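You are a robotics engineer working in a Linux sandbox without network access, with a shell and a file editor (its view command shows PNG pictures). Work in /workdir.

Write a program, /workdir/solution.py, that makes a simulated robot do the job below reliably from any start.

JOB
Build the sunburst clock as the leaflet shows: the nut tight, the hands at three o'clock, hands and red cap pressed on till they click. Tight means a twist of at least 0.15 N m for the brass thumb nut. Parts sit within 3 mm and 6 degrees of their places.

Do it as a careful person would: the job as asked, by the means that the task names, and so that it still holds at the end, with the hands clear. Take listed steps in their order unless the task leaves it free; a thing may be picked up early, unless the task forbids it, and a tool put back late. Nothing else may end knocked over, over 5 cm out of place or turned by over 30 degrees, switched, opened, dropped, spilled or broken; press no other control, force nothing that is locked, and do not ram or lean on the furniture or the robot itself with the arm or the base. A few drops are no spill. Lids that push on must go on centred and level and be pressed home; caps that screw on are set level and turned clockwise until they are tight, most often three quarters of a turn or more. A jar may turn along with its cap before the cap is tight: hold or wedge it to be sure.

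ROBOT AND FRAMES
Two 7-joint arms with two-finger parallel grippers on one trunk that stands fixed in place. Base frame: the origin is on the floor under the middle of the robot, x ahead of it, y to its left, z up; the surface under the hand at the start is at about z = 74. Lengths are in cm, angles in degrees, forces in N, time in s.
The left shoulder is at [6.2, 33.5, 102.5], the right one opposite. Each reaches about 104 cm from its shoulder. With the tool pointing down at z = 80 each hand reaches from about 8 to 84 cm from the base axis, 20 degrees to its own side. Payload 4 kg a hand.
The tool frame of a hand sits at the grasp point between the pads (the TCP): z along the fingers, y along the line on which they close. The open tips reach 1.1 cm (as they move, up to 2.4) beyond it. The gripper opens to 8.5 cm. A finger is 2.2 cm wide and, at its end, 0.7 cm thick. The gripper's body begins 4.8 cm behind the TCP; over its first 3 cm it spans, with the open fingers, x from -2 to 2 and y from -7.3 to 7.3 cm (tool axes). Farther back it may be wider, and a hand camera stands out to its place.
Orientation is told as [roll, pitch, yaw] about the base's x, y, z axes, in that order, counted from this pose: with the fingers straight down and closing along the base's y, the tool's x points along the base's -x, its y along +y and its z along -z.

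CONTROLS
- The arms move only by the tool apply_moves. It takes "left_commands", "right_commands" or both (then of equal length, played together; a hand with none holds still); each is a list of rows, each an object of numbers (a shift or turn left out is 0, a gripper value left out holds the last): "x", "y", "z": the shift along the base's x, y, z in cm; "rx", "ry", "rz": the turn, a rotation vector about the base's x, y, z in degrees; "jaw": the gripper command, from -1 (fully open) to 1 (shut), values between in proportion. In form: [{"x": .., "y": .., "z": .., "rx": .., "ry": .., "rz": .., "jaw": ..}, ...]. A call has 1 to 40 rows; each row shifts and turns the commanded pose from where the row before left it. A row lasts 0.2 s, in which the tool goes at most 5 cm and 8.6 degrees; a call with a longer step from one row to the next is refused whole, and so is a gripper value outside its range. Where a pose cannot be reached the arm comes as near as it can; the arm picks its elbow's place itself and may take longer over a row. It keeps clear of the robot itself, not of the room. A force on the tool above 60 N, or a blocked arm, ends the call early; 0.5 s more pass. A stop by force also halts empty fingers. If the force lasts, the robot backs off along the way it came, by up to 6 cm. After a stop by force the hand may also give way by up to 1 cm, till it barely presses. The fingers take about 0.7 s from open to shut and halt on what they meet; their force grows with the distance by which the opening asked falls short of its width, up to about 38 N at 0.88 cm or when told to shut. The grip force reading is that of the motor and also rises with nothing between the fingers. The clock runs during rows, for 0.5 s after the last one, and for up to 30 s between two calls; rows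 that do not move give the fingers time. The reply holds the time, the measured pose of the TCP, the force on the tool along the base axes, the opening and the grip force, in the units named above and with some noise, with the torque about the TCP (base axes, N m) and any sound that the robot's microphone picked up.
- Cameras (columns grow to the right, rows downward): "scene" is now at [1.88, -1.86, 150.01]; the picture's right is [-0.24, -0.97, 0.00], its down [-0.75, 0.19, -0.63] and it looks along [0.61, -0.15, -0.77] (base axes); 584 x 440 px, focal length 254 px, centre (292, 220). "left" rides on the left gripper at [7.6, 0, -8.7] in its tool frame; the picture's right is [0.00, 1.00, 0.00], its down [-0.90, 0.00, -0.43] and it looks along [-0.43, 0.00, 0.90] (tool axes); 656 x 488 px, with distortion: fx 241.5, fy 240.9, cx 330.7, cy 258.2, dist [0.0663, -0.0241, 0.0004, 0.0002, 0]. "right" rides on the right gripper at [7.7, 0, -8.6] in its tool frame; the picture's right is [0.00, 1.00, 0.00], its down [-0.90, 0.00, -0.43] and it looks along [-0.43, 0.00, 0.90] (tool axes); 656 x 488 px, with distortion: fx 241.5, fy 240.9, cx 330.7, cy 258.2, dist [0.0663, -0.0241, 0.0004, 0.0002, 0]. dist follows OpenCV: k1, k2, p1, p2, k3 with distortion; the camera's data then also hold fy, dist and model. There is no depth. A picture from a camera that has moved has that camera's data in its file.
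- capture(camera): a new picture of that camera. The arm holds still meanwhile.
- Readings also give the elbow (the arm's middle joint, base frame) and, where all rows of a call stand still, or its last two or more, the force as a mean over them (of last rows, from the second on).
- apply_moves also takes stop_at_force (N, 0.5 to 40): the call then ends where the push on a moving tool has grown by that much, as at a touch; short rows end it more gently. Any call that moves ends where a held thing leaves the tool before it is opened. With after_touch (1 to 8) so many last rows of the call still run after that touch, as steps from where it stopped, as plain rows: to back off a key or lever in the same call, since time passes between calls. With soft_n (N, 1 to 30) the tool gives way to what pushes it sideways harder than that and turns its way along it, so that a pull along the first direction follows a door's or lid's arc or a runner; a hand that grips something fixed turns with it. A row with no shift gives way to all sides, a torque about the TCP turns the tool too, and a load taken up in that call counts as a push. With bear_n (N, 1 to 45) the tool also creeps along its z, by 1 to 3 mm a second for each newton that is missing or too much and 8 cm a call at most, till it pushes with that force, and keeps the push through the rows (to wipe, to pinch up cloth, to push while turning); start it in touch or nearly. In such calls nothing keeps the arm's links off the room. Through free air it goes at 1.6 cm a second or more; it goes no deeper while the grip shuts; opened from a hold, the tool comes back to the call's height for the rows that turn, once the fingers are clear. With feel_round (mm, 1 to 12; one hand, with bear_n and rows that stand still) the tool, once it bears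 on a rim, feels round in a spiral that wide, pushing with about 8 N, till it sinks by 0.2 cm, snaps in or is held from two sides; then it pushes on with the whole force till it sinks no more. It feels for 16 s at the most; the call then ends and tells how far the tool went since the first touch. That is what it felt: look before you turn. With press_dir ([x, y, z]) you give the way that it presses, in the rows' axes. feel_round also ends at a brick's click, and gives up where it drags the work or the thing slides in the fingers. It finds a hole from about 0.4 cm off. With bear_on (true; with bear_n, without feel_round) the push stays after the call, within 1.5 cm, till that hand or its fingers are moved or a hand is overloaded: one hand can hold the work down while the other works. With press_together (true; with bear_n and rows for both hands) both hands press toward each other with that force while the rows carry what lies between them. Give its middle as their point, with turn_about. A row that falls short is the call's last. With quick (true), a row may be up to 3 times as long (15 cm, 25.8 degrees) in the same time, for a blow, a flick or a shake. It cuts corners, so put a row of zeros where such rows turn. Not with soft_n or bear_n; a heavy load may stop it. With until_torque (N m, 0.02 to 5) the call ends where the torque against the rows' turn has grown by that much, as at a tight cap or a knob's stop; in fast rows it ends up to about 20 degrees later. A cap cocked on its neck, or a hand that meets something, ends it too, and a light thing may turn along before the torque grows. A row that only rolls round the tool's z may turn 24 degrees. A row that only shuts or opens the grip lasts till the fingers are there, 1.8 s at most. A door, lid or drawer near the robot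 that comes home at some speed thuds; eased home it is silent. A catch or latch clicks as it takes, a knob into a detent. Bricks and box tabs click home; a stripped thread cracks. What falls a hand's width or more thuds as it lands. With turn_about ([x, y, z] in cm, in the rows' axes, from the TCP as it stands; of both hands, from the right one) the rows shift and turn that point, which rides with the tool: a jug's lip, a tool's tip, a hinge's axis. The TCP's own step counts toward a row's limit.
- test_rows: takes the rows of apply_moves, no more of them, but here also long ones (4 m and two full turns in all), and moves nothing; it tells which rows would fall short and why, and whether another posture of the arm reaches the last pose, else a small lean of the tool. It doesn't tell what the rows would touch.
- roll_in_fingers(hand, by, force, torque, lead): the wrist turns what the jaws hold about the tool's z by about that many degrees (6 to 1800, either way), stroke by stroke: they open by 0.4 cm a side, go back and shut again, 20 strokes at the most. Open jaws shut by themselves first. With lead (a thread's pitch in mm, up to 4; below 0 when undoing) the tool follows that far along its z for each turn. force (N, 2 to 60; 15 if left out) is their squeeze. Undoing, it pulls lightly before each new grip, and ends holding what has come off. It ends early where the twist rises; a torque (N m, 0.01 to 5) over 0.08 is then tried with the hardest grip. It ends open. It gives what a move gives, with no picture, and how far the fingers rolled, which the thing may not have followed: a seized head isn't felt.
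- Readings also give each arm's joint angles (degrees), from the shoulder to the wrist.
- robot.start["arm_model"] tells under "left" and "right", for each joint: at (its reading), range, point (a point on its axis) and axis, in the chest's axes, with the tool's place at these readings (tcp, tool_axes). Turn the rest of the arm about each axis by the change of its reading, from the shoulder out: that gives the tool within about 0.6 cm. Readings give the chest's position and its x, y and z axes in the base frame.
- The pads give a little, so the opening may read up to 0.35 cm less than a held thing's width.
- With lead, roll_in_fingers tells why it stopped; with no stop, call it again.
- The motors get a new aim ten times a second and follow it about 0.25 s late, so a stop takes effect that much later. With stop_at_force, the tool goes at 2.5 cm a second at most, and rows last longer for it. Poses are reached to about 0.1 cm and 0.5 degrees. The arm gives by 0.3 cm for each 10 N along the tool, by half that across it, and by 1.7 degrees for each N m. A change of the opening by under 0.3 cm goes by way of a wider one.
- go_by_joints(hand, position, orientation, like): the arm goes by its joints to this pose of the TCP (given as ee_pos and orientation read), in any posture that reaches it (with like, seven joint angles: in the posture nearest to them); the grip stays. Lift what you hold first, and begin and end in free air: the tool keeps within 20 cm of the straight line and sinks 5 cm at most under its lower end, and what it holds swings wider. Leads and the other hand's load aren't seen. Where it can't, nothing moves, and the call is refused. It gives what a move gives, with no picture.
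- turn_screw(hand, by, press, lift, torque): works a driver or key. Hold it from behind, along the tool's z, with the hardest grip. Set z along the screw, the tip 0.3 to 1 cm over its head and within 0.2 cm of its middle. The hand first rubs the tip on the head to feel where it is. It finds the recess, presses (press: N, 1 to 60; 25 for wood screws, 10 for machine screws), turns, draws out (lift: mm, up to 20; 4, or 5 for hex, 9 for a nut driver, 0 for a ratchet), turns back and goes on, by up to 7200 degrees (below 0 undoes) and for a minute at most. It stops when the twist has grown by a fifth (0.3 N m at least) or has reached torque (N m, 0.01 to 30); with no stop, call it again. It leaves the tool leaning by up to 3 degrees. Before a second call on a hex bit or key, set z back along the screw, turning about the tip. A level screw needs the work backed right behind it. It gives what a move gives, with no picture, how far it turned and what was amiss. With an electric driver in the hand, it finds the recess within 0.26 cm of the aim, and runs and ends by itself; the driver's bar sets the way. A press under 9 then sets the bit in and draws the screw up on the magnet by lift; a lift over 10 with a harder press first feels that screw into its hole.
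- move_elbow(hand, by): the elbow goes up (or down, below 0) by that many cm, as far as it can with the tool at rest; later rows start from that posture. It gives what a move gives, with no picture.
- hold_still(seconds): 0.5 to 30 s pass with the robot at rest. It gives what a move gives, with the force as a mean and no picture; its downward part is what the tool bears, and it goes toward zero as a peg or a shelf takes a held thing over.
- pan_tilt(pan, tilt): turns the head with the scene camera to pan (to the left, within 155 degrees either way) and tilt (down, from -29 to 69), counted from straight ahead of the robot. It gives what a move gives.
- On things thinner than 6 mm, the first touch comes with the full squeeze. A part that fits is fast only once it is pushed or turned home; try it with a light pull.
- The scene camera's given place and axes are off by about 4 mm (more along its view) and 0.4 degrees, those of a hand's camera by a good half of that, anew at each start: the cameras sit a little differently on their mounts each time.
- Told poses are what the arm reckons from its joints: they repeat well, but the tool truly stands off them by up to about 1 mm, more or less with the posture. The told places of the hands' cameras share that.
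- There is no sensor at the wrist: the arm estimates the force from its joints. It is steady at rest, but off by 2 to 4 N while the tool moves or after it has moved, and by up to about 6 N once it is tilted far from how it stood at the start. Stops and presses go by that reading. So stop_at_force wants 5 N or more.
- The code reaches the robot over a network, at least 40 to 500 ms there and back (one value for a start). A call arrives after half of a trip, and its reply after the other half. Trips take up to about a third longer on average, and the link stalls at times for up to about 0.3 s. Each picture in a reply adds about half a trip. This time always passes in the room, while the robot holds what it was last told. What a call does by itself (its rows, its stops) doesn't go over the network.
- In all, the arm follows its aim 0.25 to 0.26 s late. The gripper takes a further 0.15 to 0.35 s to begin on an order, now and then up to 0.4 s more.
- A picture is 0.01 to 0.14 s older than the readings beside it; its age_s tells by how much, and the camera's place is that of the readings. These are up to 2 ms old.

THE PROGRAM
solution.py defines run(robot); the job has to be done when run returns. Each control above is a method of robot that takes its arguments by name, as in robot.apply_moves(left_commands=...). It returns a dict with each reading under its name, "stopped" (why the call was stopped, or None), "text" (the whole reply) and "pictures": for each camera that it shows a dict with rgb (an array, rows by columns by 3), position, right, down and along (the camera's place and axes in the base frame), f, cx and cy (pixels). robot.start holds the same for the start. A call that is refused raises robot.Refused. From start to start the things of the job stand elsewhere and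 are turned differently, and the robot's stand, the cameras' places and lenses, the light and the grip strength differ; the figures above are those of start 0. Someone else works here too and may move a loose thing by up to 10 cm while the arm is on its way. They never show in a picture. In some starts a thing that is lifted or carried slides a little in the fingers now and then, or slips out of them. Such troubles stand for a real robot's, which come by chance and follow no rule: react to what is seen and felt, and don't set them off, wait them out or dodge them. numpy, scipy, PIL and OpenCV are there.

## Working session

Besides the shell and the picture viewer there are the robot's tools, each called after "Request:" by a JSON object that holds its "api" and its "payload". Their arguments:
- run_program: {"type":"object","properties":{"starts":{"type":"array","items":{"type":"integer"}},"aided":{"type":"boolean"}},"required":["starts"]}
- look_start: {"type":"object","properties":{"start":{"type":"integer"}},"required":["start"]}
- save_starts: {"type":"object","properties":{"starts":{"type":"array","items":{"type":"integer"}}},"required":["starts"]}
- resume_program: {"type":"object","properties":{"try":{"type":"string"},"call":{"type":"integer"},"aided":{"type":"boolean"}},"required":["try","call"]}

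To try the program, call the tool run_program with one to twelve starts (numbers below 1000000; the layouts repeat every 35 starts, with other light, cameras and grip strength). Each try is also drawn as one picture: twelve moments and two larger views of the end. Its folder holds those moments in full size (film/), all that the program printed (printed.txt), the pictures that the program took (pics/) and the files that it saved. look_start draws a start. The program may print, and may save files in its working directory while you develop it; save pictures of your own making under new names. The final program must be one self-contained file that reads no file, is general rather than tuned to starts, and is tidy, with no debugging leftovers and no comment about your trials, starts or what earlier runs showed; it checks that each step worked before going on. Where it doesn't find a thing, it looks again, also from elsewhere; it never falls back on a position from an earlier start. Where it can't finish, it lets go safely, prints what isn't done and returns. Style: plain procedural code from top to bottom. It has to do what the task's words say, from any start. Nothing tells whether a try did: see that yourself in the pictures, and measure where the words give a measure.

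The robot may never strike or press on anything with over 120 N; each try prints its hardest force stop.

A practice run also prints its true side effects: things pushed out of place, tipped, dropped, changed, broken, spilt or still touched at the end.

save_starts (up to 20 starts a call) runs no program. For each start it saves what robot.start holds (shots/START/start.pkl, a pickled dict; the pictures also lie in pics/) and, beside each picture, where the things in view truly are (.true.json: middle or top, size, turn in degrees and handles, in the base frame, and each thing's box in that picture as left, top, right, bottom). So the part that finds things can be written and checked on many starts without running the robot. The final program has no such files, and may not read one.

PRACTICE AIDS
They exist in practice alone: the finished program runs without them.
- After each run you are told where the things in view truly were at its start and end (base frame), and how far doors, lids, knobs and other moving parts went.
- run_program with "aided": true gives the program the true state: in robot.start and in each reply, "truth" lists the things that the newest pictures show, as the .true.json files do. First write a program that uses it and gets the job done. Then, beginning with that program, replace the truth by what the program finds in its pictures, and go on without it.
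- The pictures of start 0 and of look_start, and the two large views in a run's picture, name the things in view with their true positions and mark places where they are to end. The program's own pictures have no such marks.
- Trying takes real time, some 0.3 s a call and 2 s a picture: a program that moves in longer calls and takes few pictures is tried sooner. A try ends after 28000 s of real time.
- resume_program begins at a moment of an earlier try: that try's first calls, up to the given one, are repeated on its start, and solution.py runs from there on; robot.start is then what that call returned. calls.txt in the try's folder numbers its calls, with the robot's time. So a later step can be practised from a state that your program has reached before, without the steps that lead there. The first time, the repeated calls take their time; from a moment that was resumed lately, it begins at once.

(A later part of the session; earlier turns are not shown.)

```bash
cd /workdir; cat dev/src/f_job.py dev/src/z_log.py dev/mk.sh dev/lg.sh; cat dev/lib.py
```

```text
# ---------------------------------------------------------------- handling the parts

def holding(name):
    return abs(reading("grip_width") - PARTS[name].width) < 0.35 and reading("gripper_force") > 5


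def load_pose():
    return tool() @ S.hold


def take_hold(name, grasp):
    """Shut the fingers on the part, after a last look from just above it."""
    part = PARTS[name]
    travel(raised(S.where[name] @ grasp, 3), opening_for(name))
    T, score = refine(name, [look()], S.where[name], LYING)
    if score < 0.35 or apart(T, S.where[name]) > 0.6:
        raise Trouble(f"the {part.title} is no longer where it was")
    S.where[name] = T
    if move(T @ grasp, 0.5, stop_at_force=10):
        raise Trouble(f"the fingers met something on their way to the {part.title}")
    set_fingers(0)
    if not holding(name):
        raise Trouble(f"the fingers missed the {part.title}")
    S.load, S.hold = name, inverse(tool()) @ T
    S.hold[1, 3] -= min(apply(S.hold, part.handles), key=np.linalg.norm)[1]


def check_load():
    """See how the load sits in the fingers."""
    part, view = PARTS[S.load], look()
    spread = (0.5, 0.5, 0.5, 5, 5, 5) if part.plate else (0.3, 0.3, 0.03, 0.01, 0.01, 10)
    T, score = refine(S.load, [view], view.tool @ S.hold, spread)
    if not holding(S.load) or score < 0.25:
        raise Trouble(f"the {part.title} is not in the fingers as it should be")
    S.hold = inverse(view.tool) @ T


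def line_up(target):
    """Correct the tool's pose till the load is seen to sit as it did at the last look."""
    for _ in range(3):
        check_load()
        miss = inverse(target) @ aimed() @ S.hold
        move(target @ inverse(S.hold), 0.5, 2)
        if np.linalg.norm(miss[:2, 3]) < 0.15 and np.linalg.norm(turn_of(miss[:3, :3])) < 1.5:
            return


def lower(target, force):
    """Lower the load to the target, or till it bears with this force. Tells how far above it is."""
    move(target @ inverse(S.hold), 0.25, 2, stop_at_force=force)
    return load_pose()[2, 3] - target[2, 3]


def let_go():
    """Open the fingers a little and draw the hand up."""
    if S.load:
        S.where[S.load] = load_pose()
    set_fingers(min((PARTS[S.load].width if S.load else reading("grip_width")) + 1.3, OPEN))
    S.load = None
    move(raised(aimed(), 3))


def set_down(place):
    travel(raised(place, 1) @ inverse(S.hold))
    check_load()
    lower(place, 6)
    let_go()


def thread_on(name, seat):
    """Bring the load over the shaft and down along it."""
    part = PARTS[name]
    if not on_shaft(load_pose()):
        above = raised(seat, SPINDLE + 0.5 - part.seat)
        travel(above @ inverse(S.hold))
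        line_up(above)
    if part.marks:
        nearly = raised(seat, 3.3 - part.seat if part.plate else 0.7)
        if lower(nearly, 8) < 0.3:
            line_up(nearly)
    end = raised(seat, THREAD * (name == "nut"))
    lower(raised(end, 0 if part.plate else -1.2), 8)
    if not part.plate and load_pose()[2, 3] > end[2, 3] + 0.35:
        send([{}] * 3, bear_n=4, feel_round=4)
        lower(raised(end, -1.2), 8)
    if load_pose()[2, 3] > end[2, 3] + 0.45:
        raise Trouble(f"the {part.title} does not go down the shaft")


def press_home():
    """Press the load on till it has clicked."""
    move(raised(aimed(), -1.8), 0.1, stop_at_force=16)
    if "snap" not in S.heard and "click" not in S.heard:
        raise Trouble(f"the {PARTS[S.load].title} did not click")


def tighten():
    """Run the nut down its thread, then make sure of the twist with the hardest grip."""
    grip_height = seat_of("nut")[:3, 3] + (0.4 + tip_length(PARTS["nut"].width)) * UP
    S.where["nut"], S.load, tight = seat_of("nut"), None, False
    set_fingers(PARTS["nut"].width + 1.2)
    for _ in range(7):
        move(pose(turn(yaw_of(aimed()[:3, :3] @ DOWN) * UP) @ DOWN, grip_height))
        if tight:
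            break
        stopped = note(S.robot.roll_in_fingers(hand=S.hand, by=720, force=15, torque=0.2, lead=10 * PITCH), True)
        tight = "twist" in str(stopped)
        if stopped and not tight:
            raise Trouble(f"the thumb nut could not be turned: {stopped}")
    else:
        raise Trouble("the thumb nut does not get tight")
    set_fingers(0)
    if not holding("nut") or not move(aimed() @ level_pose(0, 0, 0, 20), swing=1.5, until_torque=0.25):
        raise Trouble("the thumb nut still turns")


def is_seated(name):
    """Look whether the part sits in its place on the clock."""
    part, seat, views = PARTS[name], seat_of(name), []
    for roll in (225, 135):
        go_to_see(seat[:3, 3], roll, [0.9 + 0.2 * part.span, 0, 8.4 + 0.4 * part.span])
        views.append(look())
    S.where[name], score = refine(name, views, seat, FREE if part.plate else SLIDING)
    miss = inverse(seat) @ S.where[name]
    return score > 0.3 and np.linalg.norm(miss[:3, 3]) < 0.28 and np.linalg.norm(turn_of(miss[:3, :3])) < 5


def recover():
    """After a trouble, put down what is still held and draw the open hand up."""
    if S.load and holding(S.load):
        S.where[S.load] = load_pose()
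        if not on_shaft(load_pose()) or load_pose()[2, 3] > BOARD_TOP + SPINDLE - 0.5:
            places = [T for _, T in free_places(S.load) if np.isfinite(strain(S.hand, T @ inverse(S.hold)))]
            travel(raised(places[0], 1) @ inverse(S.hold))
            lower(places[0], 6)
    let_go()


def bring(name, to_clock):
    """One go at moving the part: to its seat if it can be, else to a handier place."""
    inspect(name)
    if not to_clock and room_from_sunburst(name, S.where[name]) > 1.3:
        return True
    hand, grasp, goal = plan(name, to_clock)
    use(hand)
    take_hold(name, grasp)
    check_load()
    if not on_shaft(goal):
        set_down(goal)
        return False
    thread_on(name, goal)
    if name == "nut":
        tighten()
    if PARTS[name].clicks:
        press_home()
    let_go()
    return is_seated(name)


def persist(step, *arguments):
    """Repeat a step till it has worked, or give it up."""
    reason = "it does not come out right"
    for _ in range(10):
        try:
            if step(*arguments):
                return
        except Trouble as trouble:
            reason = trouble
            recover()
    raise Trouble(reason)


def run(robot):
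    vars(S).update(robot=robot, reply=robot.start, where={}, done=[], load=None, heard="", aim={}, lens={}, mount={}, bias={}, drift={})
    for S.hand in SIDE:
        S.lens[S.hand] = inverse(told_tool()) @ make_view(robot.start["pictures"][S.hand]).camera
        S.bias[S.hand] = S.drift[S.hand] = np.eye(4)
        S.aim[S.hand] = told_tool()
    try:
        for S.hand in SIDE:
            unfold()
        find_board()
        S.hand = S.main = min(SIDE, key=lambda hand: np.linalg.norm(S.board[:3, 3] - SHOULDER[hand]))
        find_movement(60)
        survey(ORDER)
        for name in ORDER:
            if name not in S.where or room_from_sunburst(name, S.where[name]) < 2:
                persist(bring, name, False)
        for name in ORDER:
            S.heard = ""
            persist(bring, name, True)
            S.done.append(name)
    except Trouble as trouble:
        print(f"Not done: {', '.join(PARTS[name].title for name in ORDER if name not in S.done)}; {trouble}.")
    travel(rest_pose(S.hand))


# ---- development logging
import pickle, time, traceback
_KEY={'gold sunburst':'sunburst','marble clock face':'face','purple spacer ring':'ring','brass thumb nut':'nut','short hour hand':'hour','long minute hand':'minute','red shaft cap':'cap','clock movement':'movement'}
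_D=SimpleNamespace(truth={},calls=0,views=[],depth=0,lines=[])
def _p(*a):
    line=' '.join(str(x) for x in a); _D.lines.append('%3d %5.0f '%(_D.calls,S.reply.get('t',0))+'  '*_D.depth+line)
def _true(name):
    t=_D.truth.get(name)
    if not t: return None
    return t
def _cmp(name,T):
    t=_true(name); c=apply(T,{'hour':(1.4,0,.4),'minute':(0,2.25,.4),'sunburst':(0,0,.85),'face':(0,0,.85),'movement':(0,0,3.5)}.get(name,(0,0,PARTS[name].height/2)))
    s='%s yaw %.1f tilt %.1f'%(c.round(2),yaw_of(T),tilt_of(T))
    if t: s+=' | true %s %s %s err %s'%(t['centre'],t['yaw'],t['tilt'],(c-t['centre']).round(2))
    return s
class _Proxy:
    def __init__(self,r): self._r=r; self.start=r.start; self.Refused=r.Refused
    def __getattr__(self,k):
        f=getattr(self._r,k)
        def g(**a):
            _D.calls+=1
            try: r=f(**a)
            except self._r.Refused as e: _p('REFUSED',k,e); raise
            if k=='capture':
                _D.truth={_KEY.get(t['name']):t for t in r.get('truth') or []}
            elif r.get('stopped') or r.get('heard') or k=='roll_in_fingers':
                _p('~',k[:5],str(r.get('stopped')).split(';')[0].replace('the force on the tool changed by as much as was asked','force').replace('stopped in ',''),r.get('heard'),r.get('fingers rolled',''),r[S.hand+'_ee_pos'],'F',r[S.hand+'_force'],'M',r[S.hand+'_moment'],'w',r[S.hand+'_grip_width'])
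            return r
        return g
def _wrap(name,after=None,quiet=False):
    f=globals()[name]
    def g(*a,**k):
        if not quiet: _p(name,*[x for x in a if isinstance(x,(str,bool,int))]); _D.depth+=1
        try: r=f(*a,**k)
        except Trouble as e:
            if not getattr(e,'shown',0): _p('TROUBLE',e); e.shown=1
            raise
        finally:
            if not quiet: _D.depth-=1
        if after:
            t=after(r,*a)
            if t: _p(' ',name,'->',t)
        return r
    globals()[name]=g
def _keep(v,*a):
    d=(v.tool@inverse(S.bias[S.hand]@v.told@inverse(S.lens[S.hand])))
    _D.views.append(dict(call=_D.calls,hand=S.hand,camera=v.camera,tool=v.tool,width=v.width,truth=_D.truth,load=S.load,hold=getattr(S,'hold',None),where=dict(S.where),done=list(S.done),board=S.board))
    _D.drift=(apply(d,v.tool[:3,3])-v.tool[:3,3]).round(2)
def _rq(r,name,*a): _D.q=r[1]
_wrap('look',_keep,True); _wrap('refine',_rq,True)
_wrap('unfold',lambda r:str(reading('joint angles')),True)
_wrap('find_board',lambda r:'%s %.0f'%(S.board[:3,3],yaw_of(S.board)),True)
_wrap('calibrate',lambda r,v:'%s bias %s %.2f mount %s %s'%(S.hand,(apply(S.bias[S.hand],S.board[:3,3])-S.board[:3,3]).round(2),yaw_of(S.bias[S.hand]),S.mount[S.hand][:3,3].round(2),turn_of(S.mount[S.hand][:3,:3]).round(2)),True)
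_wrap('find_movement',lambda r,*a:_cmp('movement',S.where['movement'])+' q %.2f board yaw %.1f'%(_D.q,yaw_of(S.board)),True)
_wrap('survey',lambda r,n:str({k:apply(inverse(S.board),S.where[k][:3,3])[:2].round().tolist() if k in S.where else None for k in n}),True)
_wrap('measure',lambda r,n,*a:_cmp(n,r[0])+' q %.2f'%r[1],True)
_wrap('plan',lambda r,n,c:'%s lean %.0f roll %.0f %s'%(r[0],np.degrees(np.arccos(min(1,-r[1][2,2]))),posture(r[0],S.where[n]@r[1])[2],'seat' if on_shaft(r[2]) else apply(inverse(S.board),r[2][:3,3])[:2].round()),True)
_wrap('take_hold',lambda r,n,g:'w %s q %.2f drift %s'%(reading('grip_width'),_D.q,_D.drift),True)
def _held(r):
    h=min(apply(S.hold,PARTS[S.load].handles),key=np.linalg.norm)
    return _cmp(S.load,load_pose())+' q %.2f h %s d %s'%(_D.q,h.round(2),_D.drift)
_wrap('check_load',_held,True)
_wrap('lower',lambda r,*a:'gap %.2f z %.2f'%(r,load_pose()[2,3]),True)
_wrap('is_seated',lambda r,n:str(r)+' '+_cmp(n,S.where[n])+' q %.2f'%_D.q,True)
for _n in ('bring','recover','tighten','press_home','set_down'): _wrap(_n)
_run=run
def run(robot):
    t0=time.process_time()
    try: _run(_Proxy(robot))
    except Exception: _D.lines.append(traceback.format_exc()); print(traceback.format_exc()[-600:])
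    finally:
        open('log.txt','w').write('\n'.join(_D.lines)+'\n'); pickle.dump(_D.views,open('views.pkl','wb'))
        print('done',S.done,'t %.0f cpu %.0f calls %d'%(S.reply.get('t',0),time.process_time()-t0,_D.calls)); print('\n'.join([l for l in _D.lines if 'TROUBLE' in l or 'REFUSED' in l or '-> False' in l][:8]))
#!/bin/bash
cd /workdir/dev
if [ "$1" = final ]; then cat src/[a-y]_*.py > ../solution.py; else cat src/[a-z]_*.py > ../solution.py; fi
python3 -m py_compile ../solution.py && wc -l ../solution.py; rm -rf ../__pycache__
#!/bin/bash
# lg.sh run from to [grep -v pattern]
awk -v a=$2 -v b=$3 '$1>=a && $1<=b' /workdir/runs/$1/log.txt | sed -E 's/ +/ /g; s/\[ /[/g; s/ \]/]/g; s/ d \[[^]]*\]//; s/ drift \[[^]]*\]//; s/the commanded pose.*//; s/ -> / /; s/ \((left|right) hand\)//; s/ None//g; s/ yaw / y/; s/ tilt / t/' | cut -d' ' -f1- | cut -c1-200
import glob
_ns={}
src=''.join(open(f).read() for f in sorted(glob.glob('/workdir/dev/src/[a-y]_*.py')))
exec(compile(src,'/workdir/dev/all.py','exec'),globals()); open('/workdir/dev/all.py','w').write(src)
from data import *
def true_pose(name,t):
    T=level_pose(*t['centre'][:2],t['centre'][2]-{'sunburst':.85,'face':.85,'movement':3.5}.get(name,PARTS[name].height/2),t['yaw'])
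    return T@level_pose(*{'hour':(-1.4,0),'minute':(0,-2.25)}.get(name,(0,0)),0)
def board_pose(t):
    c=t['centre'][:2]
    if t['yaw']==-135: c=[71.086,-14.486]
    return level_pose(*c,74.8,t['yaw'])
def drawn(view,items,zoom=1,box=None):
    im=np.clip(view.rgb,0,255).astype(np.uint8)
    x0,y0,x1,y1=box or (0,0,im.shape[1],im.shape[0])
    im=cv2.warpAffine(im,np.array([[zoom,0,-x0*zoom],[0,zoom,-y0*zoom]],float),(int((x1-x0)*zoom),int((y1-y0)*zoom)),flags=cv2.INTER_CUBIC)
    for name,T in items:
        for v,P,n,g,w in edge_marks([view],PARTS[name].shapes,T,2):
            u=project(view,P)
            for a,b,ww in zip(u,u+n*g[:,None],w):
                cv2.circle(im,tuple(np.round((a-[x0,y0])*zoom).astype(int).tolist()),1 if zoom>1.5 else 0,(0,255,0) if ww>0.5 else (255,255,0) if ww>0.2 else (255,0,0),-1)
    return im[::-1,::-1]
def crop(view,name,T,size=200,half=None):
    u=project(view,apply(T,[0,0,0.4])); h=half or (PARTS[name].span+1)*view.focal[0]/np.linalg.norm(T[:3,3]-view.camera[:3,3])
    return cv2.resize(drawn(view,[(name,T)],size/(2*h),(u[0]-h,u[1]-h,u[0]+h,u[1]+h)),(size,size))
def sheet(ims,cols,path='/workdir/dev/a.png'):
    h=max(i.shape[0] for i in ims); w=max(i.shape[1] for i in ims); W=np.zeros((h*((len(ims)+cols-1)//cols),w*cols,3),np.uint8)
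    for k,i in enumerate(ims): W[h*(k//cols):h*(k//cols)+i.shape[0],w*(k%cols):w*(k%cols)+i.shape[1]]=i
    cv2.imwrite(path,W[:,:,::-1])
def label(im,t):
    im=np.ascontiguousarray(im); cv2.putText(im,t,(2,12),0,0.42,(0,0,0),3); cv2.putText(im,t,(2,12),0,0.42,(255,255,0),1); return im
```

```bash
cd /workdir; dev/lg.sh 016_start2 150 262; echo ======; dev/lg.sh 016_start6 80 125
```

```text
151 302 bring face True
157 311 measure [62.93 -32.6 75.65] y-139.8 t0.0 | true [63.1, -32.6, 75.7] -140.0 0 err [-0.17 0. -0.05] q 0.86
157 311 plan right lean 0 roll 223 seat
162 321 take_hold w 1.28 q 0.81
163 321 check_load [63.1 -32.52 75.72] y-139.9 t0.1 | true [63.1, -32.5, 75.7] -140.0 0 err [-0. -0.02 0.02] q 0.79 h [0.19 0.05 2.5]
165 326 check_load [72.24 -15.86 83.03] y-134.9 t0.2 | true [72.2, -15.9, 83.0] -135.0 0 err [0.04 0.04 0.03] q 0.74 h [0.19 0.05 2.51]
167 332 lower gap 0.02 z 78.12
168 332 check_load [72.29 -15.91 79.03] y-134.9 t0.4 | true [72.3, -15.9, 79.0] -135.0 0 err [-0.01 -0.01 0.03] q 0.73 h [0.2 0.04 2.5]
170 335 lower gap 0.05 z 76.95
178 347 is_seated True [72.15 -15.98 77.85] y-134.7 t0.1 | true [72.3, -15.9, 77.8] -135.0 0 err [-0.15 -0.08 0.05] q 0.83
178 347 bring ring True
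184 358 measure [56.54 -11.74 75.2] y-135.0 t0.0 | true [56.8, -11.7, 75.2] 120.0 0 err [-0.26 -0.04 0.] q 0.86
184 358 plan right lean 0 roll 262 seat
189 369 take_hold w 3.07 q 0.85
190 369 check_load [56.49 -11.64 75.21] y-135.0 t0.1 | true [56.6, -11.7, 75.2] 119.0 1 err [-0.11 0.06 0.01] q 0.75 h [0.07 0.03 2.49]
192 374 check_load [72.26 -15.96 82.61] y-135.0 t0.1 | true [72.4, -16.0, 82.7] 119.0 1 err [-0.14 0.04 -0.09] q 0.79 h [0.07 0.04 2.51]
194 375 ~ apply row 24: force [72.41, -16.11, 79.93] F [-2.5, -0.4, 1.5] M [0.02, -0.35, 0.0] w 3.07
194 380 lower gap 1.22 z 77.42
202 393 is_seated True [72.23 -16.05 77.83] y-135.0 t0.0 | true [72.4, -16.0, 77.8] 119.0 0 err [-0.17 -0.05 0.03] q 0.80
202 393 bring nut True
208 404 measure [44.08 -46.16 75.25] y-135.0 t0.0 | true [44.3, -46.1, 75.2] 112.0 0 err [-0.22 -0.06 0.05] q 0.65
208 404 plan right lean 0 roll 243 seat
213 415 take_hold w 2.37 q 0.70
214 415 check_load [44.21 -46.08 75.24] y-135.0 t0.0 | true [44.2, -46.1, 75.3] 112.0 0 err [0.01 0.02 -0.06] q 0.67 h [0.18 0.03 2.56]
216 422 check_load [72.25 -15.98 82.69] y-135.0 t0.1 | true [72.3, -16.0, 82.7] 116.0 0 err [-0.05 0.02 -0.01] q 0.80 h [0.19 0.04 2.56]
218 424 ~ apply row 18: force [72.34, -16.08, 81.53] F [1.2, -0.5, -0.4] M [0.2, -0.24, -0.11] w 2.37
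218 428 lower gap 1.22 z 78.97
218 428 tighten
221 430 ~ roll_ 720.0 [72.48, -15.96, 80.78] F [-1.7, -0.7, 0.3] M [0.17, -0.22, -0.14] w 3.52
223 480 ~ roll_ 720.0 [72.43, -16.0, 80.73] F [0.0, -0.4, -0.3] M [0.05, 0.11, -0.12] w 3.55
225 538 ~ roll_ 720.0 [72.48, -16.07, 80.74] F [-0.5, -0.9, -1.4] M [0.14, -0.05, -0.07] w 3.55
227 598 ~ roll_ the twist at the wrist rose to the torque asked for 12.0 [72.35, -16.03, 81.0] F [-0.8, -1.0, -0.5] M [0.22, -0.02, -0.14] w 3.55
230 628 TROUBLE the thumb nut still turns
230 628 recover
232 630 bring nut True
238 641 measure [72.26 -16.03 78.73] y-135.0 t0.0 | true [72.5, -15.9, 78.7] 100.0 0 err [-0.24 -0.13 0.03] q 0.59
238 641 plan right lean 0 roll 210 seat
243 651 take_hold w 2.4 q 0.57
244 651 check_load [72.23 -16.13 78.71] y-135.0 t0.0 | true [72.5, -15.9, 78.7] 100.0 0 err [-0.27 -0.23 0.01] q 0.37 h [0.03 0.05 2.62]
245 651 ~ apply row 5: force [72.26, -16.18, 80.86] F [-0.9, -1.6, -0.4] M [0.29, -0.13, 0.06] w 2.4
245 652 lower gap 0.50 z 78.25
245 652 tighten
248 655 ~ roll_ the twist at the wrist rose to the torque asked for 22.0 [72.46, -16.03, 80.96] F [-0.2, 0.2, -2.5] M [0.05, -0.1, -0.13] w 3.68
251 675 TROUBLE the thumb nut still turns
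251 675 recover
253 678 bring nut True
259 689 measure [72.25 -16.01 78.77] y-135.0 t0.0 | true [72.5, -15.9, 78.7] 99.0 0 err [-0.25 -0.11 0.07] q 0.63
259 689 plan right lean 0 roll 210 seat
======
 81 189 check_load [72.47 -15.89 83.09] y-134.1 t0.2 | true [72.6, -15.9, 83.0] -135.0 0 err [-0.13 0.01 0.09] q 0.75 h [-0.1 -0. 2.54]
 83 196 lower gap 0.02 z 78.12
 84 196 check_load [72.44 -15.93 78.98] y-134.1 t0.1 | true [72.6, -16.0, 78.9] -135.0 0 err [-0.16 0.07 0.08] q 0.73 h [-0.11 -0. 2.53]
 86 200 lower gap 0.11 z 77.01
 94 213 is_seated True [72.56 -15.89 77.87] y-133.5 t0.1 | true [72.6, -15.9, 77.8] -134.0 0 err [-0.04 0.01 0.07] q 0.77
 94 213 bring ring True
100 225 measure [59.21 -51.05 75.06] y-135.0 t26.0 | true [58.6, -50.8, 75.1] 61.0 27 err [0.61 -0.25 -0.04] q 0.84
100 225 plan right lean 0 roll 159 [32. 6.]
104 233 TROUBLE the arm does not get there
104 233 recover
106 235 bring ring True
112 247 measure [59.21 -51.05 75.06] y-134.9 t26.0 | true [58.6, -50.8, 75.1] 61.0 27 err [0.61 -0.25 -0.04] q 0.84
112 247 plan right lean 0 roll 159 [32. 6.]
116 254 TROUBLE the arm does not get there
116 254 recover
118 257 bring ring True
124 269 measure [59.21 -51.05 75.06] y-135.2 t26.0 | true [58.6, -50.8, 75.1] 61.0 27 err [0.61 -0.25 -0.04] q 0.83
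124 269 plan right lean 0 roll 159 [32. 6.]
```

```bash
cd /workdir; ls runs | tail -20; ls runs/016_start2 | head; head -c 1500 runs/016_start2/calls.txt
```

```text
011_start26
011_start4
012_start35
012_start40
012_start41
012_start53
012_start56
012_start59
012_start60
012_start65
013_start0
013_start14
014_start0
015_start0
016_start1
016_start2
016_start3
016_start4
016_start5
016_start6
calls.txt
film
film.png
log.txt
pics
printed.txt
solution.py
views.pkl
1 11.5 s go_by_joints
2 23.2 s go_by_joints
3 24.2 s pan_tilt
4 24.3 s capture
5 26.0 s apply_moves
6 30.2 s apply_moves
7 30.2 s capture
8 31.5 s apply_moves
9 36.2 s apply_moves
10 36.3 s capture
11 37.5 s apply_moves
12 42.3 s apply_moves
13 42.4 s capture
14 44.1 s apply_moves
15 48.9 s apply_moves
16 49.0 s capture
17 51.2 s apply_moves
18 54.4 s apply_moves
19 54.5 s capture
20 56.7 s apply_moves
21 61.1 s apply_moves
22 61.1 s capture
23 63.7 s apply_moves
24 67.2 s apply_moves
25 67.3 s capture
26 68.7 s apply_moves
27 72.7 s apply_moves
28 72.7 s capture
29 74.5 s apply_moves
30 79.1 s apply_moves
31 79.2 s capture
32 81.7 s apply_moves
33 82.8 s apply_moves
34 82.9 s capture
35 86.6 s apply_moves
36 86.7 s capture
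37 88.8 s apply_moves
38 90.0 s apply_moves
39 91.7 s apply_moves
40 92.9 s apply_moves
41 95.7 s apply_moves
42 95.7 s capture
43 97.1 s apply_moves
44 101.1 s apply_moves
45 101.2 s capture
46 102.9 s apply_moves
47 107.3 s apply_moves
48 107.3 s capture
49 108.7 s apply_moves
50 112.6 s apply_moves
51 112.7 s capture
52 114.2 s apply_moves
53 118.4 s apply_moves
54 118.4 s capture
55 120.9 s apply_moves
56 122.3 s apply_moves
57 122.4 s capture
58 125.5 s apply_moves
59 125.5 s capture
60 127.4 s apply_moves
61 128.7 s apply_moves
62 130.5 s apply_moves
63 131.6 s apply_moves
64 134.4 s apply_moves
65 134.5 s capture
66 135.8 s apply_moves
67 139.8 s apply_moves
68 139.8 s capture
69 144.3 s apply_moves
70 145.4 s apply_moves
71 151.4 s apply_moves
72 1
```

```bash
cd /workdir; cat > solution.py <<'E'
import numpy as np
def run(robot):
    r=robot.start
    def show(t,r): print(t,r.get('stopped') and r['stopped'][:40],r['right_ee_pos'],r['right_orientation'],'F',r['right_force'],'M',r['right_moment'],'w',r['right_grip_width'],r['right_gripper_force'],r.get('heard'))
    show('s',r)
    for k in range(2):
        r=robot.apply_moves(right_commands=[{'rz':3}]*2+[{},{}]); show('free+',r)
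    for k in range(2):
        r=robot.apply_moves(right_commands=[{'rz':-3}]*2+[{},{}]); show('free-',r)
    r=robot.apply_moves(right_commands=[{'jaw':1}]); show('shut',r)
    for k in range(10):
        r=robot.apply_moves(right_commands=[{'rz':-1.5}]*2+[{},{}]); show('tw',r)
    r=robot.apply_moves(right_commands=[{'jaw':0.1}]); show('open',r)
    r=robot.apply_moves(right_commands=[{'rz':5}]*4+[{},{}]); show('back',r)
    print(r['text'])
E
```

```text
(no output)
```

Request:
{"api": "resume_program", "payload": {"try": "016_start2", "call": 228, "aided": true}}

```text
start 2: the program ran to its end; ended at 643 s after 17 calls; force stops 0; side effects: none; picture: runs/017_start2/film.png
truly, at the start (base frame, cm): gold sunburst middle [95.0, 10.4, 75.7], turned 4.0 degrees; marble clock face middle [68.1, -27.9, 75.7], turned -139.0 degrees; purple spacer ring middle [62.6, -16.1, 75.2], turned 119.0 degrees; brass thumb nut middle [44.3, -46.1, 75.2], turned 112.0 degrees; short hour hand middle [53.9, -18.4, 75.2], turned -64.0 degrees; long minute hand middle [44.7, -19.4, 75.2], turned -26.0 degrees; red shaft cap middle [35.3, -28.9, 75.4], turned -57.0 degrees; clock movement middle [72.5, -15.9, 78.3], turned -135.0 degrees; blue project board middle [71.1, -14.5, 75.0], turned -135.0 degrees
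truly, at the end (base frame, cm): gold sunburst middle [72.5, -15.9, 77.3], turned -138.0 degrees; marble clock face middle [72.5, -15.9, 77.8], turned -138.0 degrees; purple spacer ring middle [72.5, -15.9, 77.8], turned 115.0 degrees; brass thumb nut middle [72.5, -15.9, 78.7], turned 99.0 degrees; short hour hand middle [53.9, -18.4, 75.2], turned -64.0 degrees; long minute hand middle [44.7, -19.4, 75.2], turned -26.0 degrees; red shaft cap middle [35.3, -28.9, 75.4], turned -57.0 degrees; clock movement middle [72.5, -15.9, 78.3], turned -136.0 degrees; blue project board middle [71.1, -14.5, 75.0], turned -135.0 degrees; clock leaflet middle [99.6, -29.8, 87.3], turned -128.0 degrees
 None [72.36, -16.0, 80.97] [0.2, -0.2, -148.5] F [-0.3, -1.0, 0.3] M [0.21, -0.09, -0.04] w 3.55 0.1 None
free- None [72.36, -16.02, 80.97] [0.2, -0.2, -154.3] F [-2.0, -0.8, -2.3] M [0.11, -0.25, -0.1] w 3.55 0.1 None
shut None [72.36, -16.02, 80.97] [0.2, -0.2, -154.3] F [-1.6, -0.4, -1.8] M [0.1, -0.16, -0.07] w 2.32 20.6 None
tw None [72.36, -16.02, 80.97] [0.2, -0.2, -156.9] F [0.1, -0.6, -0.9] M [0.23, 0.04, 0.11] w 2.37 20.4 None
tw None [72.36, -16.02, 80.97] [0.2, -0.2, -160.0] F [-0.4, -1.4, -1.5] M [0.21, -0.04, -0.01] w 2.37 21.1 None
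tw None [72.36, -16.02, 80.97] [0.1, -0.2, -163.0] F [-0.5, 0.4, 0.0] M [-0.05, -0.06, 0.1] w 2.37 20.7 None
tw None [72.36, -16.02, 80.97] [0.1, -0.2, -165.9] F [-0.6, 0.9, -0.3] M [-0.15, -0.04, 0.11] w 2.4 20.4 None
tw None [72.36, -16.02, 80.97] [0.0, -0.2, -169.1] F [-1.6, 0.7, 0.1] M [-0.08, -0.17, 0.04] w 2.4 20.8 None
tw None [72.36, -16.01, 80.97] [0.0, -0.2, -172.1] F [-0.7, -1.7, -0.7] M [0.27, -0.03, 0.06] w 2.4 20.6 None
tw None [72.36, -16.01, 80.97] [0.0, -0.2, -175.0] F [-0.5, -0.2, -1.4] M [0.07, -0.03, -0.06] w 2.4 21.0 None
tw None [72.36, -16.01, 80.97] [-0.1, -0.2, -178.1] F [0.5, 1.4, -0.8] M [-0.17, 0.06, -0.08] w 2.37 20.5 None
tw None [72.36, -16.0, 80.97] [-0.1, -0.2, 178.8] F [0.8, 2.5, -0.1] M [-0.43, 0.06, -0.01] w 2.37 21.0 None
tw None [72.37, -16.0, 80.97] [-0.1, -0.2, 176.1] F [0.4, 1.7, 0.5] M [-0.29, 0.17, 0.1] w 2.32 21.4 None
open None [72.37, -16.0, 80.97] [-0.1, -0.2, 175.5] F [0.9, 1.0, 0.8] M [-0.06, 0.19, 0.05] w 3.84 0.0 None
back None [72.37, -15.99, 81.0] [-0.1, -0.2, -164.5] F [-0.8, 1.0, -1.6] M [-0.04, -0.06, -0.18] w 3.84 0.0 None
t: 643.5
left_ee_pos: [44.54, 45.62, 98.57]
left_orientation: [-0.1, 0.1, -90.1]
left_force: [-0.9, 1.8, -1.9]
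left_mean force: [-0.92, 1.84, -1.84]
left_moment: [-0.19, -0.07, 0.0]
left_grip_width: 8.51
left_gripper_force: 0.0
left_joint angles: [-20.1, 16.8, -2.5, 98.2, 0.9, 65.2, -72.5]
left_elbow: [17.19, 37.69, 142.81]
right_ee_pos: [72.37, -15.99, 81.0]
right_orientation: [-0.1, -0.2, -164.5]
right_force: [-0.8, 1.0, -1.6]
right_mean force: [-0.82, 0.78, -1.52]
right_moment: [-0.04, -0.06, -0.18]
right_grip_width: 3.84
right_gripper_force: 0.0
right_joint angles: [13.5, 65.5, -2.6, 39.5, 2.3, 75.3, 0.4]
right_elbow: [43.29, -24.59, 119.99]
right joints allow a turn about the tool's z of: [190.0, -190.0]
chest position: [-0.01, 0.01, 102.49]
chest axes: [[1.0, 0.0, 0.0], [0.0, 1.0, 0.0], [0.0, 0.0, 1.0]]
head pan, tilt: [-9.8, 51.2]
```

```bash
cd /workdir; cat runs/017_start2/printed.txt | head -5; cat > solution.py <<'E'
import numpy as np
def run(robot):
    r=robot.start
    for jaw in (0.1,1,0.1,1,-0.3):
        r=robot.apply_moves(right_commands=[{'jaw':0.1}])
        r=robot.apply_moves(right_commands=[{'rz':6}]*15+[{},{}])
        r=robot.apply_moves(right_commands=[{'jaw':jaw}])
        M=[]
        for k in range(30):
            r=robot.apply_moves(right_commands=[{'rz':-1.5}]*2+[{},{}]); M.append(r['right_moment'][2])
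        print(jaw,r['right_gripper_force'],'mean %.3f sd %.3f'%(np.mean(M),np.std(M)),M)
E
```

```text
s None [72.35, -16.0, 81.02] [0.2, -0.2, -154.4] F [-0.6, -1.5, -1.8] M [0.21, -0.07, -0.08] w 3.55 0.0 None
free+ None [72.35, -15.97, 81.04] [0.2, -0.2, -148.5] F [-0.7, 1.1, -0.7] M [-0.08, -0.05, -0.1] w 3.55 0.0 None
free+ None [72.37, -15.98, 81.02] [0.2, -0.2, -142.2] F [-1.4, -0.5, -2.5] M [0.2, -0.22, -0.06] w 3.55 0.0 None
free- None [72.36, -16.0, 80.97] [0.2, -0.2, -148.5] F [-0.3, -1.0, 0.3] M [0.21, -0.09, -0.04] w 3.55 0.1 None
free- None [72.36, -16.02, 80.97] [0.2, -0.2, -154.3] F [-2.0, -0.8, -2.3] M [0.11, -0.25, -0.1] w 3.55 0.1 None
```

Request:
{"api": "resume_program", "payload": {"try": "016_start2", "call": 228, "aided": true}}

```text
start 2: the program ran to its end; ended at 856 s after 165 calls; force stops 0; side effects: none; picture: runs/018_start2/film.png
truly, at the start (base frame, cm): gold sunburst middle [95.0, 10.4, 75.7], turned 4.0 degrees; marble clock face middle [68.1, -27.9, 75.7], turned -139.0 degrees; purple spacer ring middle [62.6, -16.1, 75.2], turned 119.0 degrees; brass thumb nut middle [44.3, -46.1, 75.2], turned 112.0 degrees; short hour hand middle [53.9, -18.4, 75.2], turned -64.0 degrees; long minute hand middle [44.7, -19.4, 75.2], turned -26.0 degrees; red shaft cap middle [35.3, -28.9, 75.4], turned -57.0 degrees; clock movement middle [72.5, -15.9, 78.3], turned -135.0 degrees; blue project board middle [71.1, -14.5, 75.0], turned -135.0 degrees
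truly, at the end (base frame, cm): gold sunburst middle [72.5, -15.9, 77.3], turned -138.0 degrees; marble clock face middle [72.5, -15.9, 77.8], turned -138.0 degrees; purple spacer ring middle [72.5, -15.9, 77.8], turned 112.0 degrees; brass thumb nut middle [72.5, -15.9, 78.7], turned 92.0 degrees; short hour hand middle [53.9, -18.4, 75.2], turned -64.0 degrees; long minute hand middle [44.7, -19.4, 75.2], turned -26.0 degrees; clock movement middle [72.5, -15.9, 78.3], turned -136.0 degrees; blue project board middle [71.0, -14.5, 75.0], turned -135.0 degrees; clock leaflet middle [99.6, -29.8, 87.3], turned -128.0 degrees
0.1 0.1 mean -0.094 sd 0.065 [-0.19, -0.08, -0.16, 0.01, -0.16, -0.15, -0.08, -0.11, -0.17, -0.16, -0.03, -0.15, -0.07, -0.14, 0.09, -0.06, -0.04, -0.03, -0.02, -0.05, -0.09, -0.14, -0.16, -0.13, -0.12, -0.14, 0.02, -0.12, -0.12, -0.08]
1 20.7 mean 0.016 sd 0.061 [-0.02, 0.1, 0.0, 0.06, 0.01, 0.07, 0.0, 0.08, -0.08, 0.07, 0.02, -0.02, 0.08, 0.02, 0.07, -0.03, -0.02, -0.07, 0.0, 0.0, -0.03, 0.11, 0.02, 0.12, 0.08, -0.01, 0.01, 0.06, -0.09, -0.13]
0.1 0.0 mean -0.098 sd 0.064 [-0.01, -0.08, -0.06, -0.09, -0.23, -0.08, -0.19, -0.15, -0.08, -0.06, -0.12, -0.12, -0.08, -0.19, -0.08, -0.15, -0.06, -0.12, 0.0, -0.21, -0.08, 0.1, -0.13, -0.13, -0.09, -0.04, -0.08, -0.13, -0.1, -0.11]
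1 20.1 mean 0.019 sd 0.066 [0.0, 0.08, 0.1, 0.03, 0.05, -0.1, 0.01, -0.03, -0.03, -0.01, -0.12, 0.13, 0.1, 0.12, 0.09, 0.05, 0.05, 0.02, 0.0, -0.05, -0.07, -0.05, 0.02, 0.08, 0.05, -0.02, 0.1, 0.05, 0.02, -0.09]
-0.3 0.0 mean -0.078 sd 0.049 [-0.19, -0.08, -0.09, -0.07, -0.08, -0.03, -0.11, -0.12, -0.09, -0.02, -0.16, -0.12, -0.04, -0.12, -0.08, -0.13, 0.02, -0.07, -0.03, -0.08, -0.13, -0.03, 0.0, -0.05, -0.01, -0.09, -0.02, -0.1, -0.15, -0.08]
```

```bash
cd /workdir; for r in 014_start0 015_start0 016_start1 016_start3 016_start4 016_start5; do echo == $r; n=$(grep -n ' tighten' runs/$r/log.txt | tail -1 | cut -d: -f1); sed -n "$((n-3)),$((n+8))p" runs/$r/log.txt | sed -E 's/ +/ /g' | cut -c1-170 | grep -v '720.0'; done
```

```text
== 014_start0
== 015_start0
== 016_start1
148 284 check_load -> [67.51 50.01 82.79] yaw -90.0 tilt 0.1 | true [67.6, 50.0, 82.8] 58.0 0 err [-0.09 0.01 -0.01] q 0.79 h [-0.08 -0. 2.61] d [-0. -0.01 0.02]
150 285 ~ apply row 17 (left hand): force None [67.48, 50.08, 81.57] F [0.5, 1.0, -0.2] M [-0.05, 0.09, -0.03] w 2.39
150 289 lower -> gap 1.23 z 78.98
150 289 tighten
159 460 ~ roll_ the twist at the wrist rose to the torque asked for None 22.0 [67.51, 50.04, 80.95] F [1.3, 1.0, -0.1] M [-0.09, 0.18, 0.05] w 3.64
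162 475 ~ apply row 4 (left hand): the torque grew by the amount asked None [67.51, 50.04, 80.95] F [1.3, 2.0, 0.2] M [-0.14, 0.26, 0.05] w 2.31
170 491 is_seated -> True [67.38 50.07 78.7 ] yaw -90.0 tilt 0.0 | true [67.5, 50.0, 78.7] 45.0 0 err [-0.12 0.07 -0. ] q 0.54
170 491 bring hour True
176 502 measure -> [53.78 30.99 75.2 ] yaw -161.1 tilt 0.0 | true [53.9, 30.9, 75.2] -161.0 0 err [-0.12 0.09 -0. ] q 0.74
== 016_start3
142 328 check_load -> [62.53 39.96 82.71] yaw -90.0 tilt 0.0 | true [62.5, 39.9, 82.5] 151.0 2 err [0.03 0.06 0.21] q 0.73 h [0.17 0.03 2.66] d [-0.03 -0.04 -0. ]
144 330 ~ apply row 15 (left hand): force None [62.51, 39.93, 81.89] F [-0.6, 1.6, 1.9] M [-0.04, -0.15, 0.0] w 2.42
144 334 lower -> gap 1.47 z 79.22
144 334 tighten
153 510 ~ roll_ the twist at the wrist rose to the torque asked for None 9.0 [62.49, 39.98, 80.96] F [0.7, 0.3, 1.3] M [-0.01, 0.06, -0.06] w 3.59
156 526 ~ apply row 11 (left hand): the torque grew by the amount asked None [62.51, 40.01, 80.96] F [-1.3, 0.9, 2.1] M [-0.03, -0.19, -0.13] w 2.3
164 548 is_seated -> True [62.44 40.06 78.7 ] yaw -89.9 tilt 0.0 | true [62.5, 40.0, 78.7] 132.0 0 err [-0.06 0.06 -0. ] q 0.36
164 548 bring hour True
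170 562 measure -> [45.92 21.47 75.2 ] yaw 98.6 tilt 0.0 | true [45.9, 21.5, 75.2] 98.0 0 err [ 0.02 -0.03 -0. ] q 0.79
== 016_start4
241 522 check_load -> [ 72.58 -15.83 82.74] yaw -135.0 tilt 0.0 | true [72.5, -15.7, 82.7] 32.0 0 err [ 0.08 -0.13 0.04] q 0.79 h [-0.14 0.09 2.59] d [-0.03 0.02 0.01]
243 524 ~ apply row 17 (right hand): force None [72.6, -15.9, 81.57] F [0.0, -0.2, 1.1] M [-0.16, 0.16, 0.07] w 2.32
243 528 lower -> gap 1.24 z 78.99
243 528 tighten
252 701 ~ roll_ the twist at the wrist rose to the torque asked for None 2.0 [72.5, -16.0, 81.01] F [1.8, 1.3, -0.2] M [-0.22, 0.18, -0.05] w 3.52
255 725 ~ apply row 4 (right hand): the torque grew by the amount asked None [72.57, -15.97, 80.96] F [0.7, 1.2, -0.4] M [-0.22, 0.06, 0.0] w 2.32
263 741 is_seated -> True [ 72.56 -15.99 78.8 ] yaw -134.9 tilt 0.0 | true [72.5, -15.9, 78.7] 16.0 0 err [ 0.06 -0.09 0.1 ] q 0.62
263 741 bring hour True
269 754 measure -> [ 51.82 -11.58 75.2 ] yaw 177.0 tilt 0.0 | true [51.7, -11.6, 75.2] 177.0 0 err [0.12 0.02 0. ] q 0.74
== 016_start5
138 269 check_load -> [67.51 39.94 82.7 ] yaw -91.1 tilt 0.1 | true [67.5, 40.0, 82.7] -166.0 0 err [ 0.01 -0.06 0. ] q 0.81 h [-0.01 0.02 2.54] d [ 0. -0.01 0.01]
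140 270 ~ apply row 17 (left hand): force None [67.53, 40.0, 81.53] F [-0.7, -2.1, 1.9] M [0.69, -0.04, 0.14] w 2.4
140 274 lower -> gap 1.24 z 78.99
140 274 tighten
149 454 ~ roll_ the twist at the wrist rose to the torque asked for None 12.0 [67.49, 39.94, 80.94] F [0.4, 0.9, 0.5] M [0.05, -0.08, -0.02] w 3.65
152 469 ~ apply row 4 (left hand): the torque grew by the amount asked None [67.54, 39.99, 80.94] F [1.2, 1.9, 2.2] M [-0.2, 0.25, 0.01] w 2.3
160 484 is_seated -> True [67.48 40.03 78.67] yaw -90.9 tilt 0.0 | true [67.5, 40.0, 78.7] -178.0 0 err [-0.02 0.03 -0.03] q 0.48
160 484 bring hour True
166 496 measure -> [50.59 25.98 75.2 ] yaw 88.3 tilt 0.0 | true [50.8, 25.7, 75.2] 89.0 0 err [-0.21 0.28 -0. ] q 0.72grep: runs/014_start0/log.txt: No such file or directory
sed: invalid option -- '3'
Usage: sed [OPTION]... {script-only-if-no-other-script} [input-file]...

  -n, --quiet, --silent
                 suppress automatic printing of pattern space
      --debug
                 annotate program execution
  -e script, --expression=script
                 add the script to the commands to be executed
  -f script-file, --file=script-file
                 add the contents of script-file to the commands to be executed
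  --follow-symlinks
                 follow symlinks when processing in place
  -i[SUFFIX], --in-place[=SUFFIX]
                 edit files in place (makes backup if SUFFIX supplied)
  -l N, --line-length=N
                 specify the desired line-wrap length for the 'l' command
  --posix
                 disable all GNU extensions.
  -E, -r, --regexp-extended
                 use extended regular expressions in the script
                 (for portability use POSIX -E).
  -s, --separate
                 consider files as separate rather than as a single,
                 continuous long stream.
      --sandbox
                 operate in sandbox mode (disable e/r/w commands).
  -u, --unbuffered
                 load minimal amounts of data from the input files and flush
                 the output buffers more often
  -z, --null-data
                 separate lines by NUL characters
      --help     display this help and exit
      --version  output version information and exit

If no -e, --expression, -f, or --file option is given, then the first
non-option argument is taken as the sed script to interpret.  All
remaining arguments are names of input files; if no input files are
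specified, then the standard input is read.

GNU sed home page: <https://www.gnu.org/software/sed/>.
General help using GNU software: <https://www.gnu.org/gethelp/>.
grep: runs/015_start0/log.txt: No such file or directory
sed: invalid option -- '3'
Usage: sed [OPTION]... {script-only-if-no-other-script} [input-file]...

  -n, --quiet, --silent
                 suppress automatic printing of pattern space
      --debug
                 annotate program execution
  -e script, --expression=script
                 add the script to the commands to be executed
  -f script-file, --file=script-file
                 add the contents of script-file to the commands to be executed
  --follow-symlinks
                 follow symlinks when processing in place
  -i[SUFFIX], --in-place[=SUFFIX]
                 edit files in place (makes backup if SUFFIX supplied)
  -l N, --line-length=N
                 specify the desired line-wrap length for the 'l' command
  --posix
                 disable all GNU extensions.
  -E, -r, --regexp-extended
                 use extended regular expressions in the script
                 (for portability use POSIX -E).
  -s, --separate
                 consider files as separate rather than as a single,
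                 continuous long stream.
      --sandbox
                 operate in sandbox mode (disable e/r/w commands).
  -u, --unbuffered
                 load minimal amounts of data from the input files and flush
                 the output buffers more often
  -z, --null-data
                 separate lines by NUL characters
      --help     display this help and exit
      --version  output version information and exit

If no -e, --expression, -f, or --file option is given, then the first
non-option argument is taken as the sed script to interpret.  All
remaining arguments are names of input files; if no input files are
specified, then the standard input is read.

GNU sed home page: <https://www.gnu.org/software/sed/>.
General help using GNU software: <https://www.gnu.org/gethelp/>.
```

```bash
cd /workdir; cat > solution.py <<'E'
import numpy as np
def run(robot):
    r=robot.start
    for h in ('left','right'):
        r=robot.apply_moves(**{h+'_commands':[{'jaw':1}]+[{}]*5}); print(h,r[h+'_grip_width'],r[h+'_gripper_force'])
E
```

```text
(no output)
```

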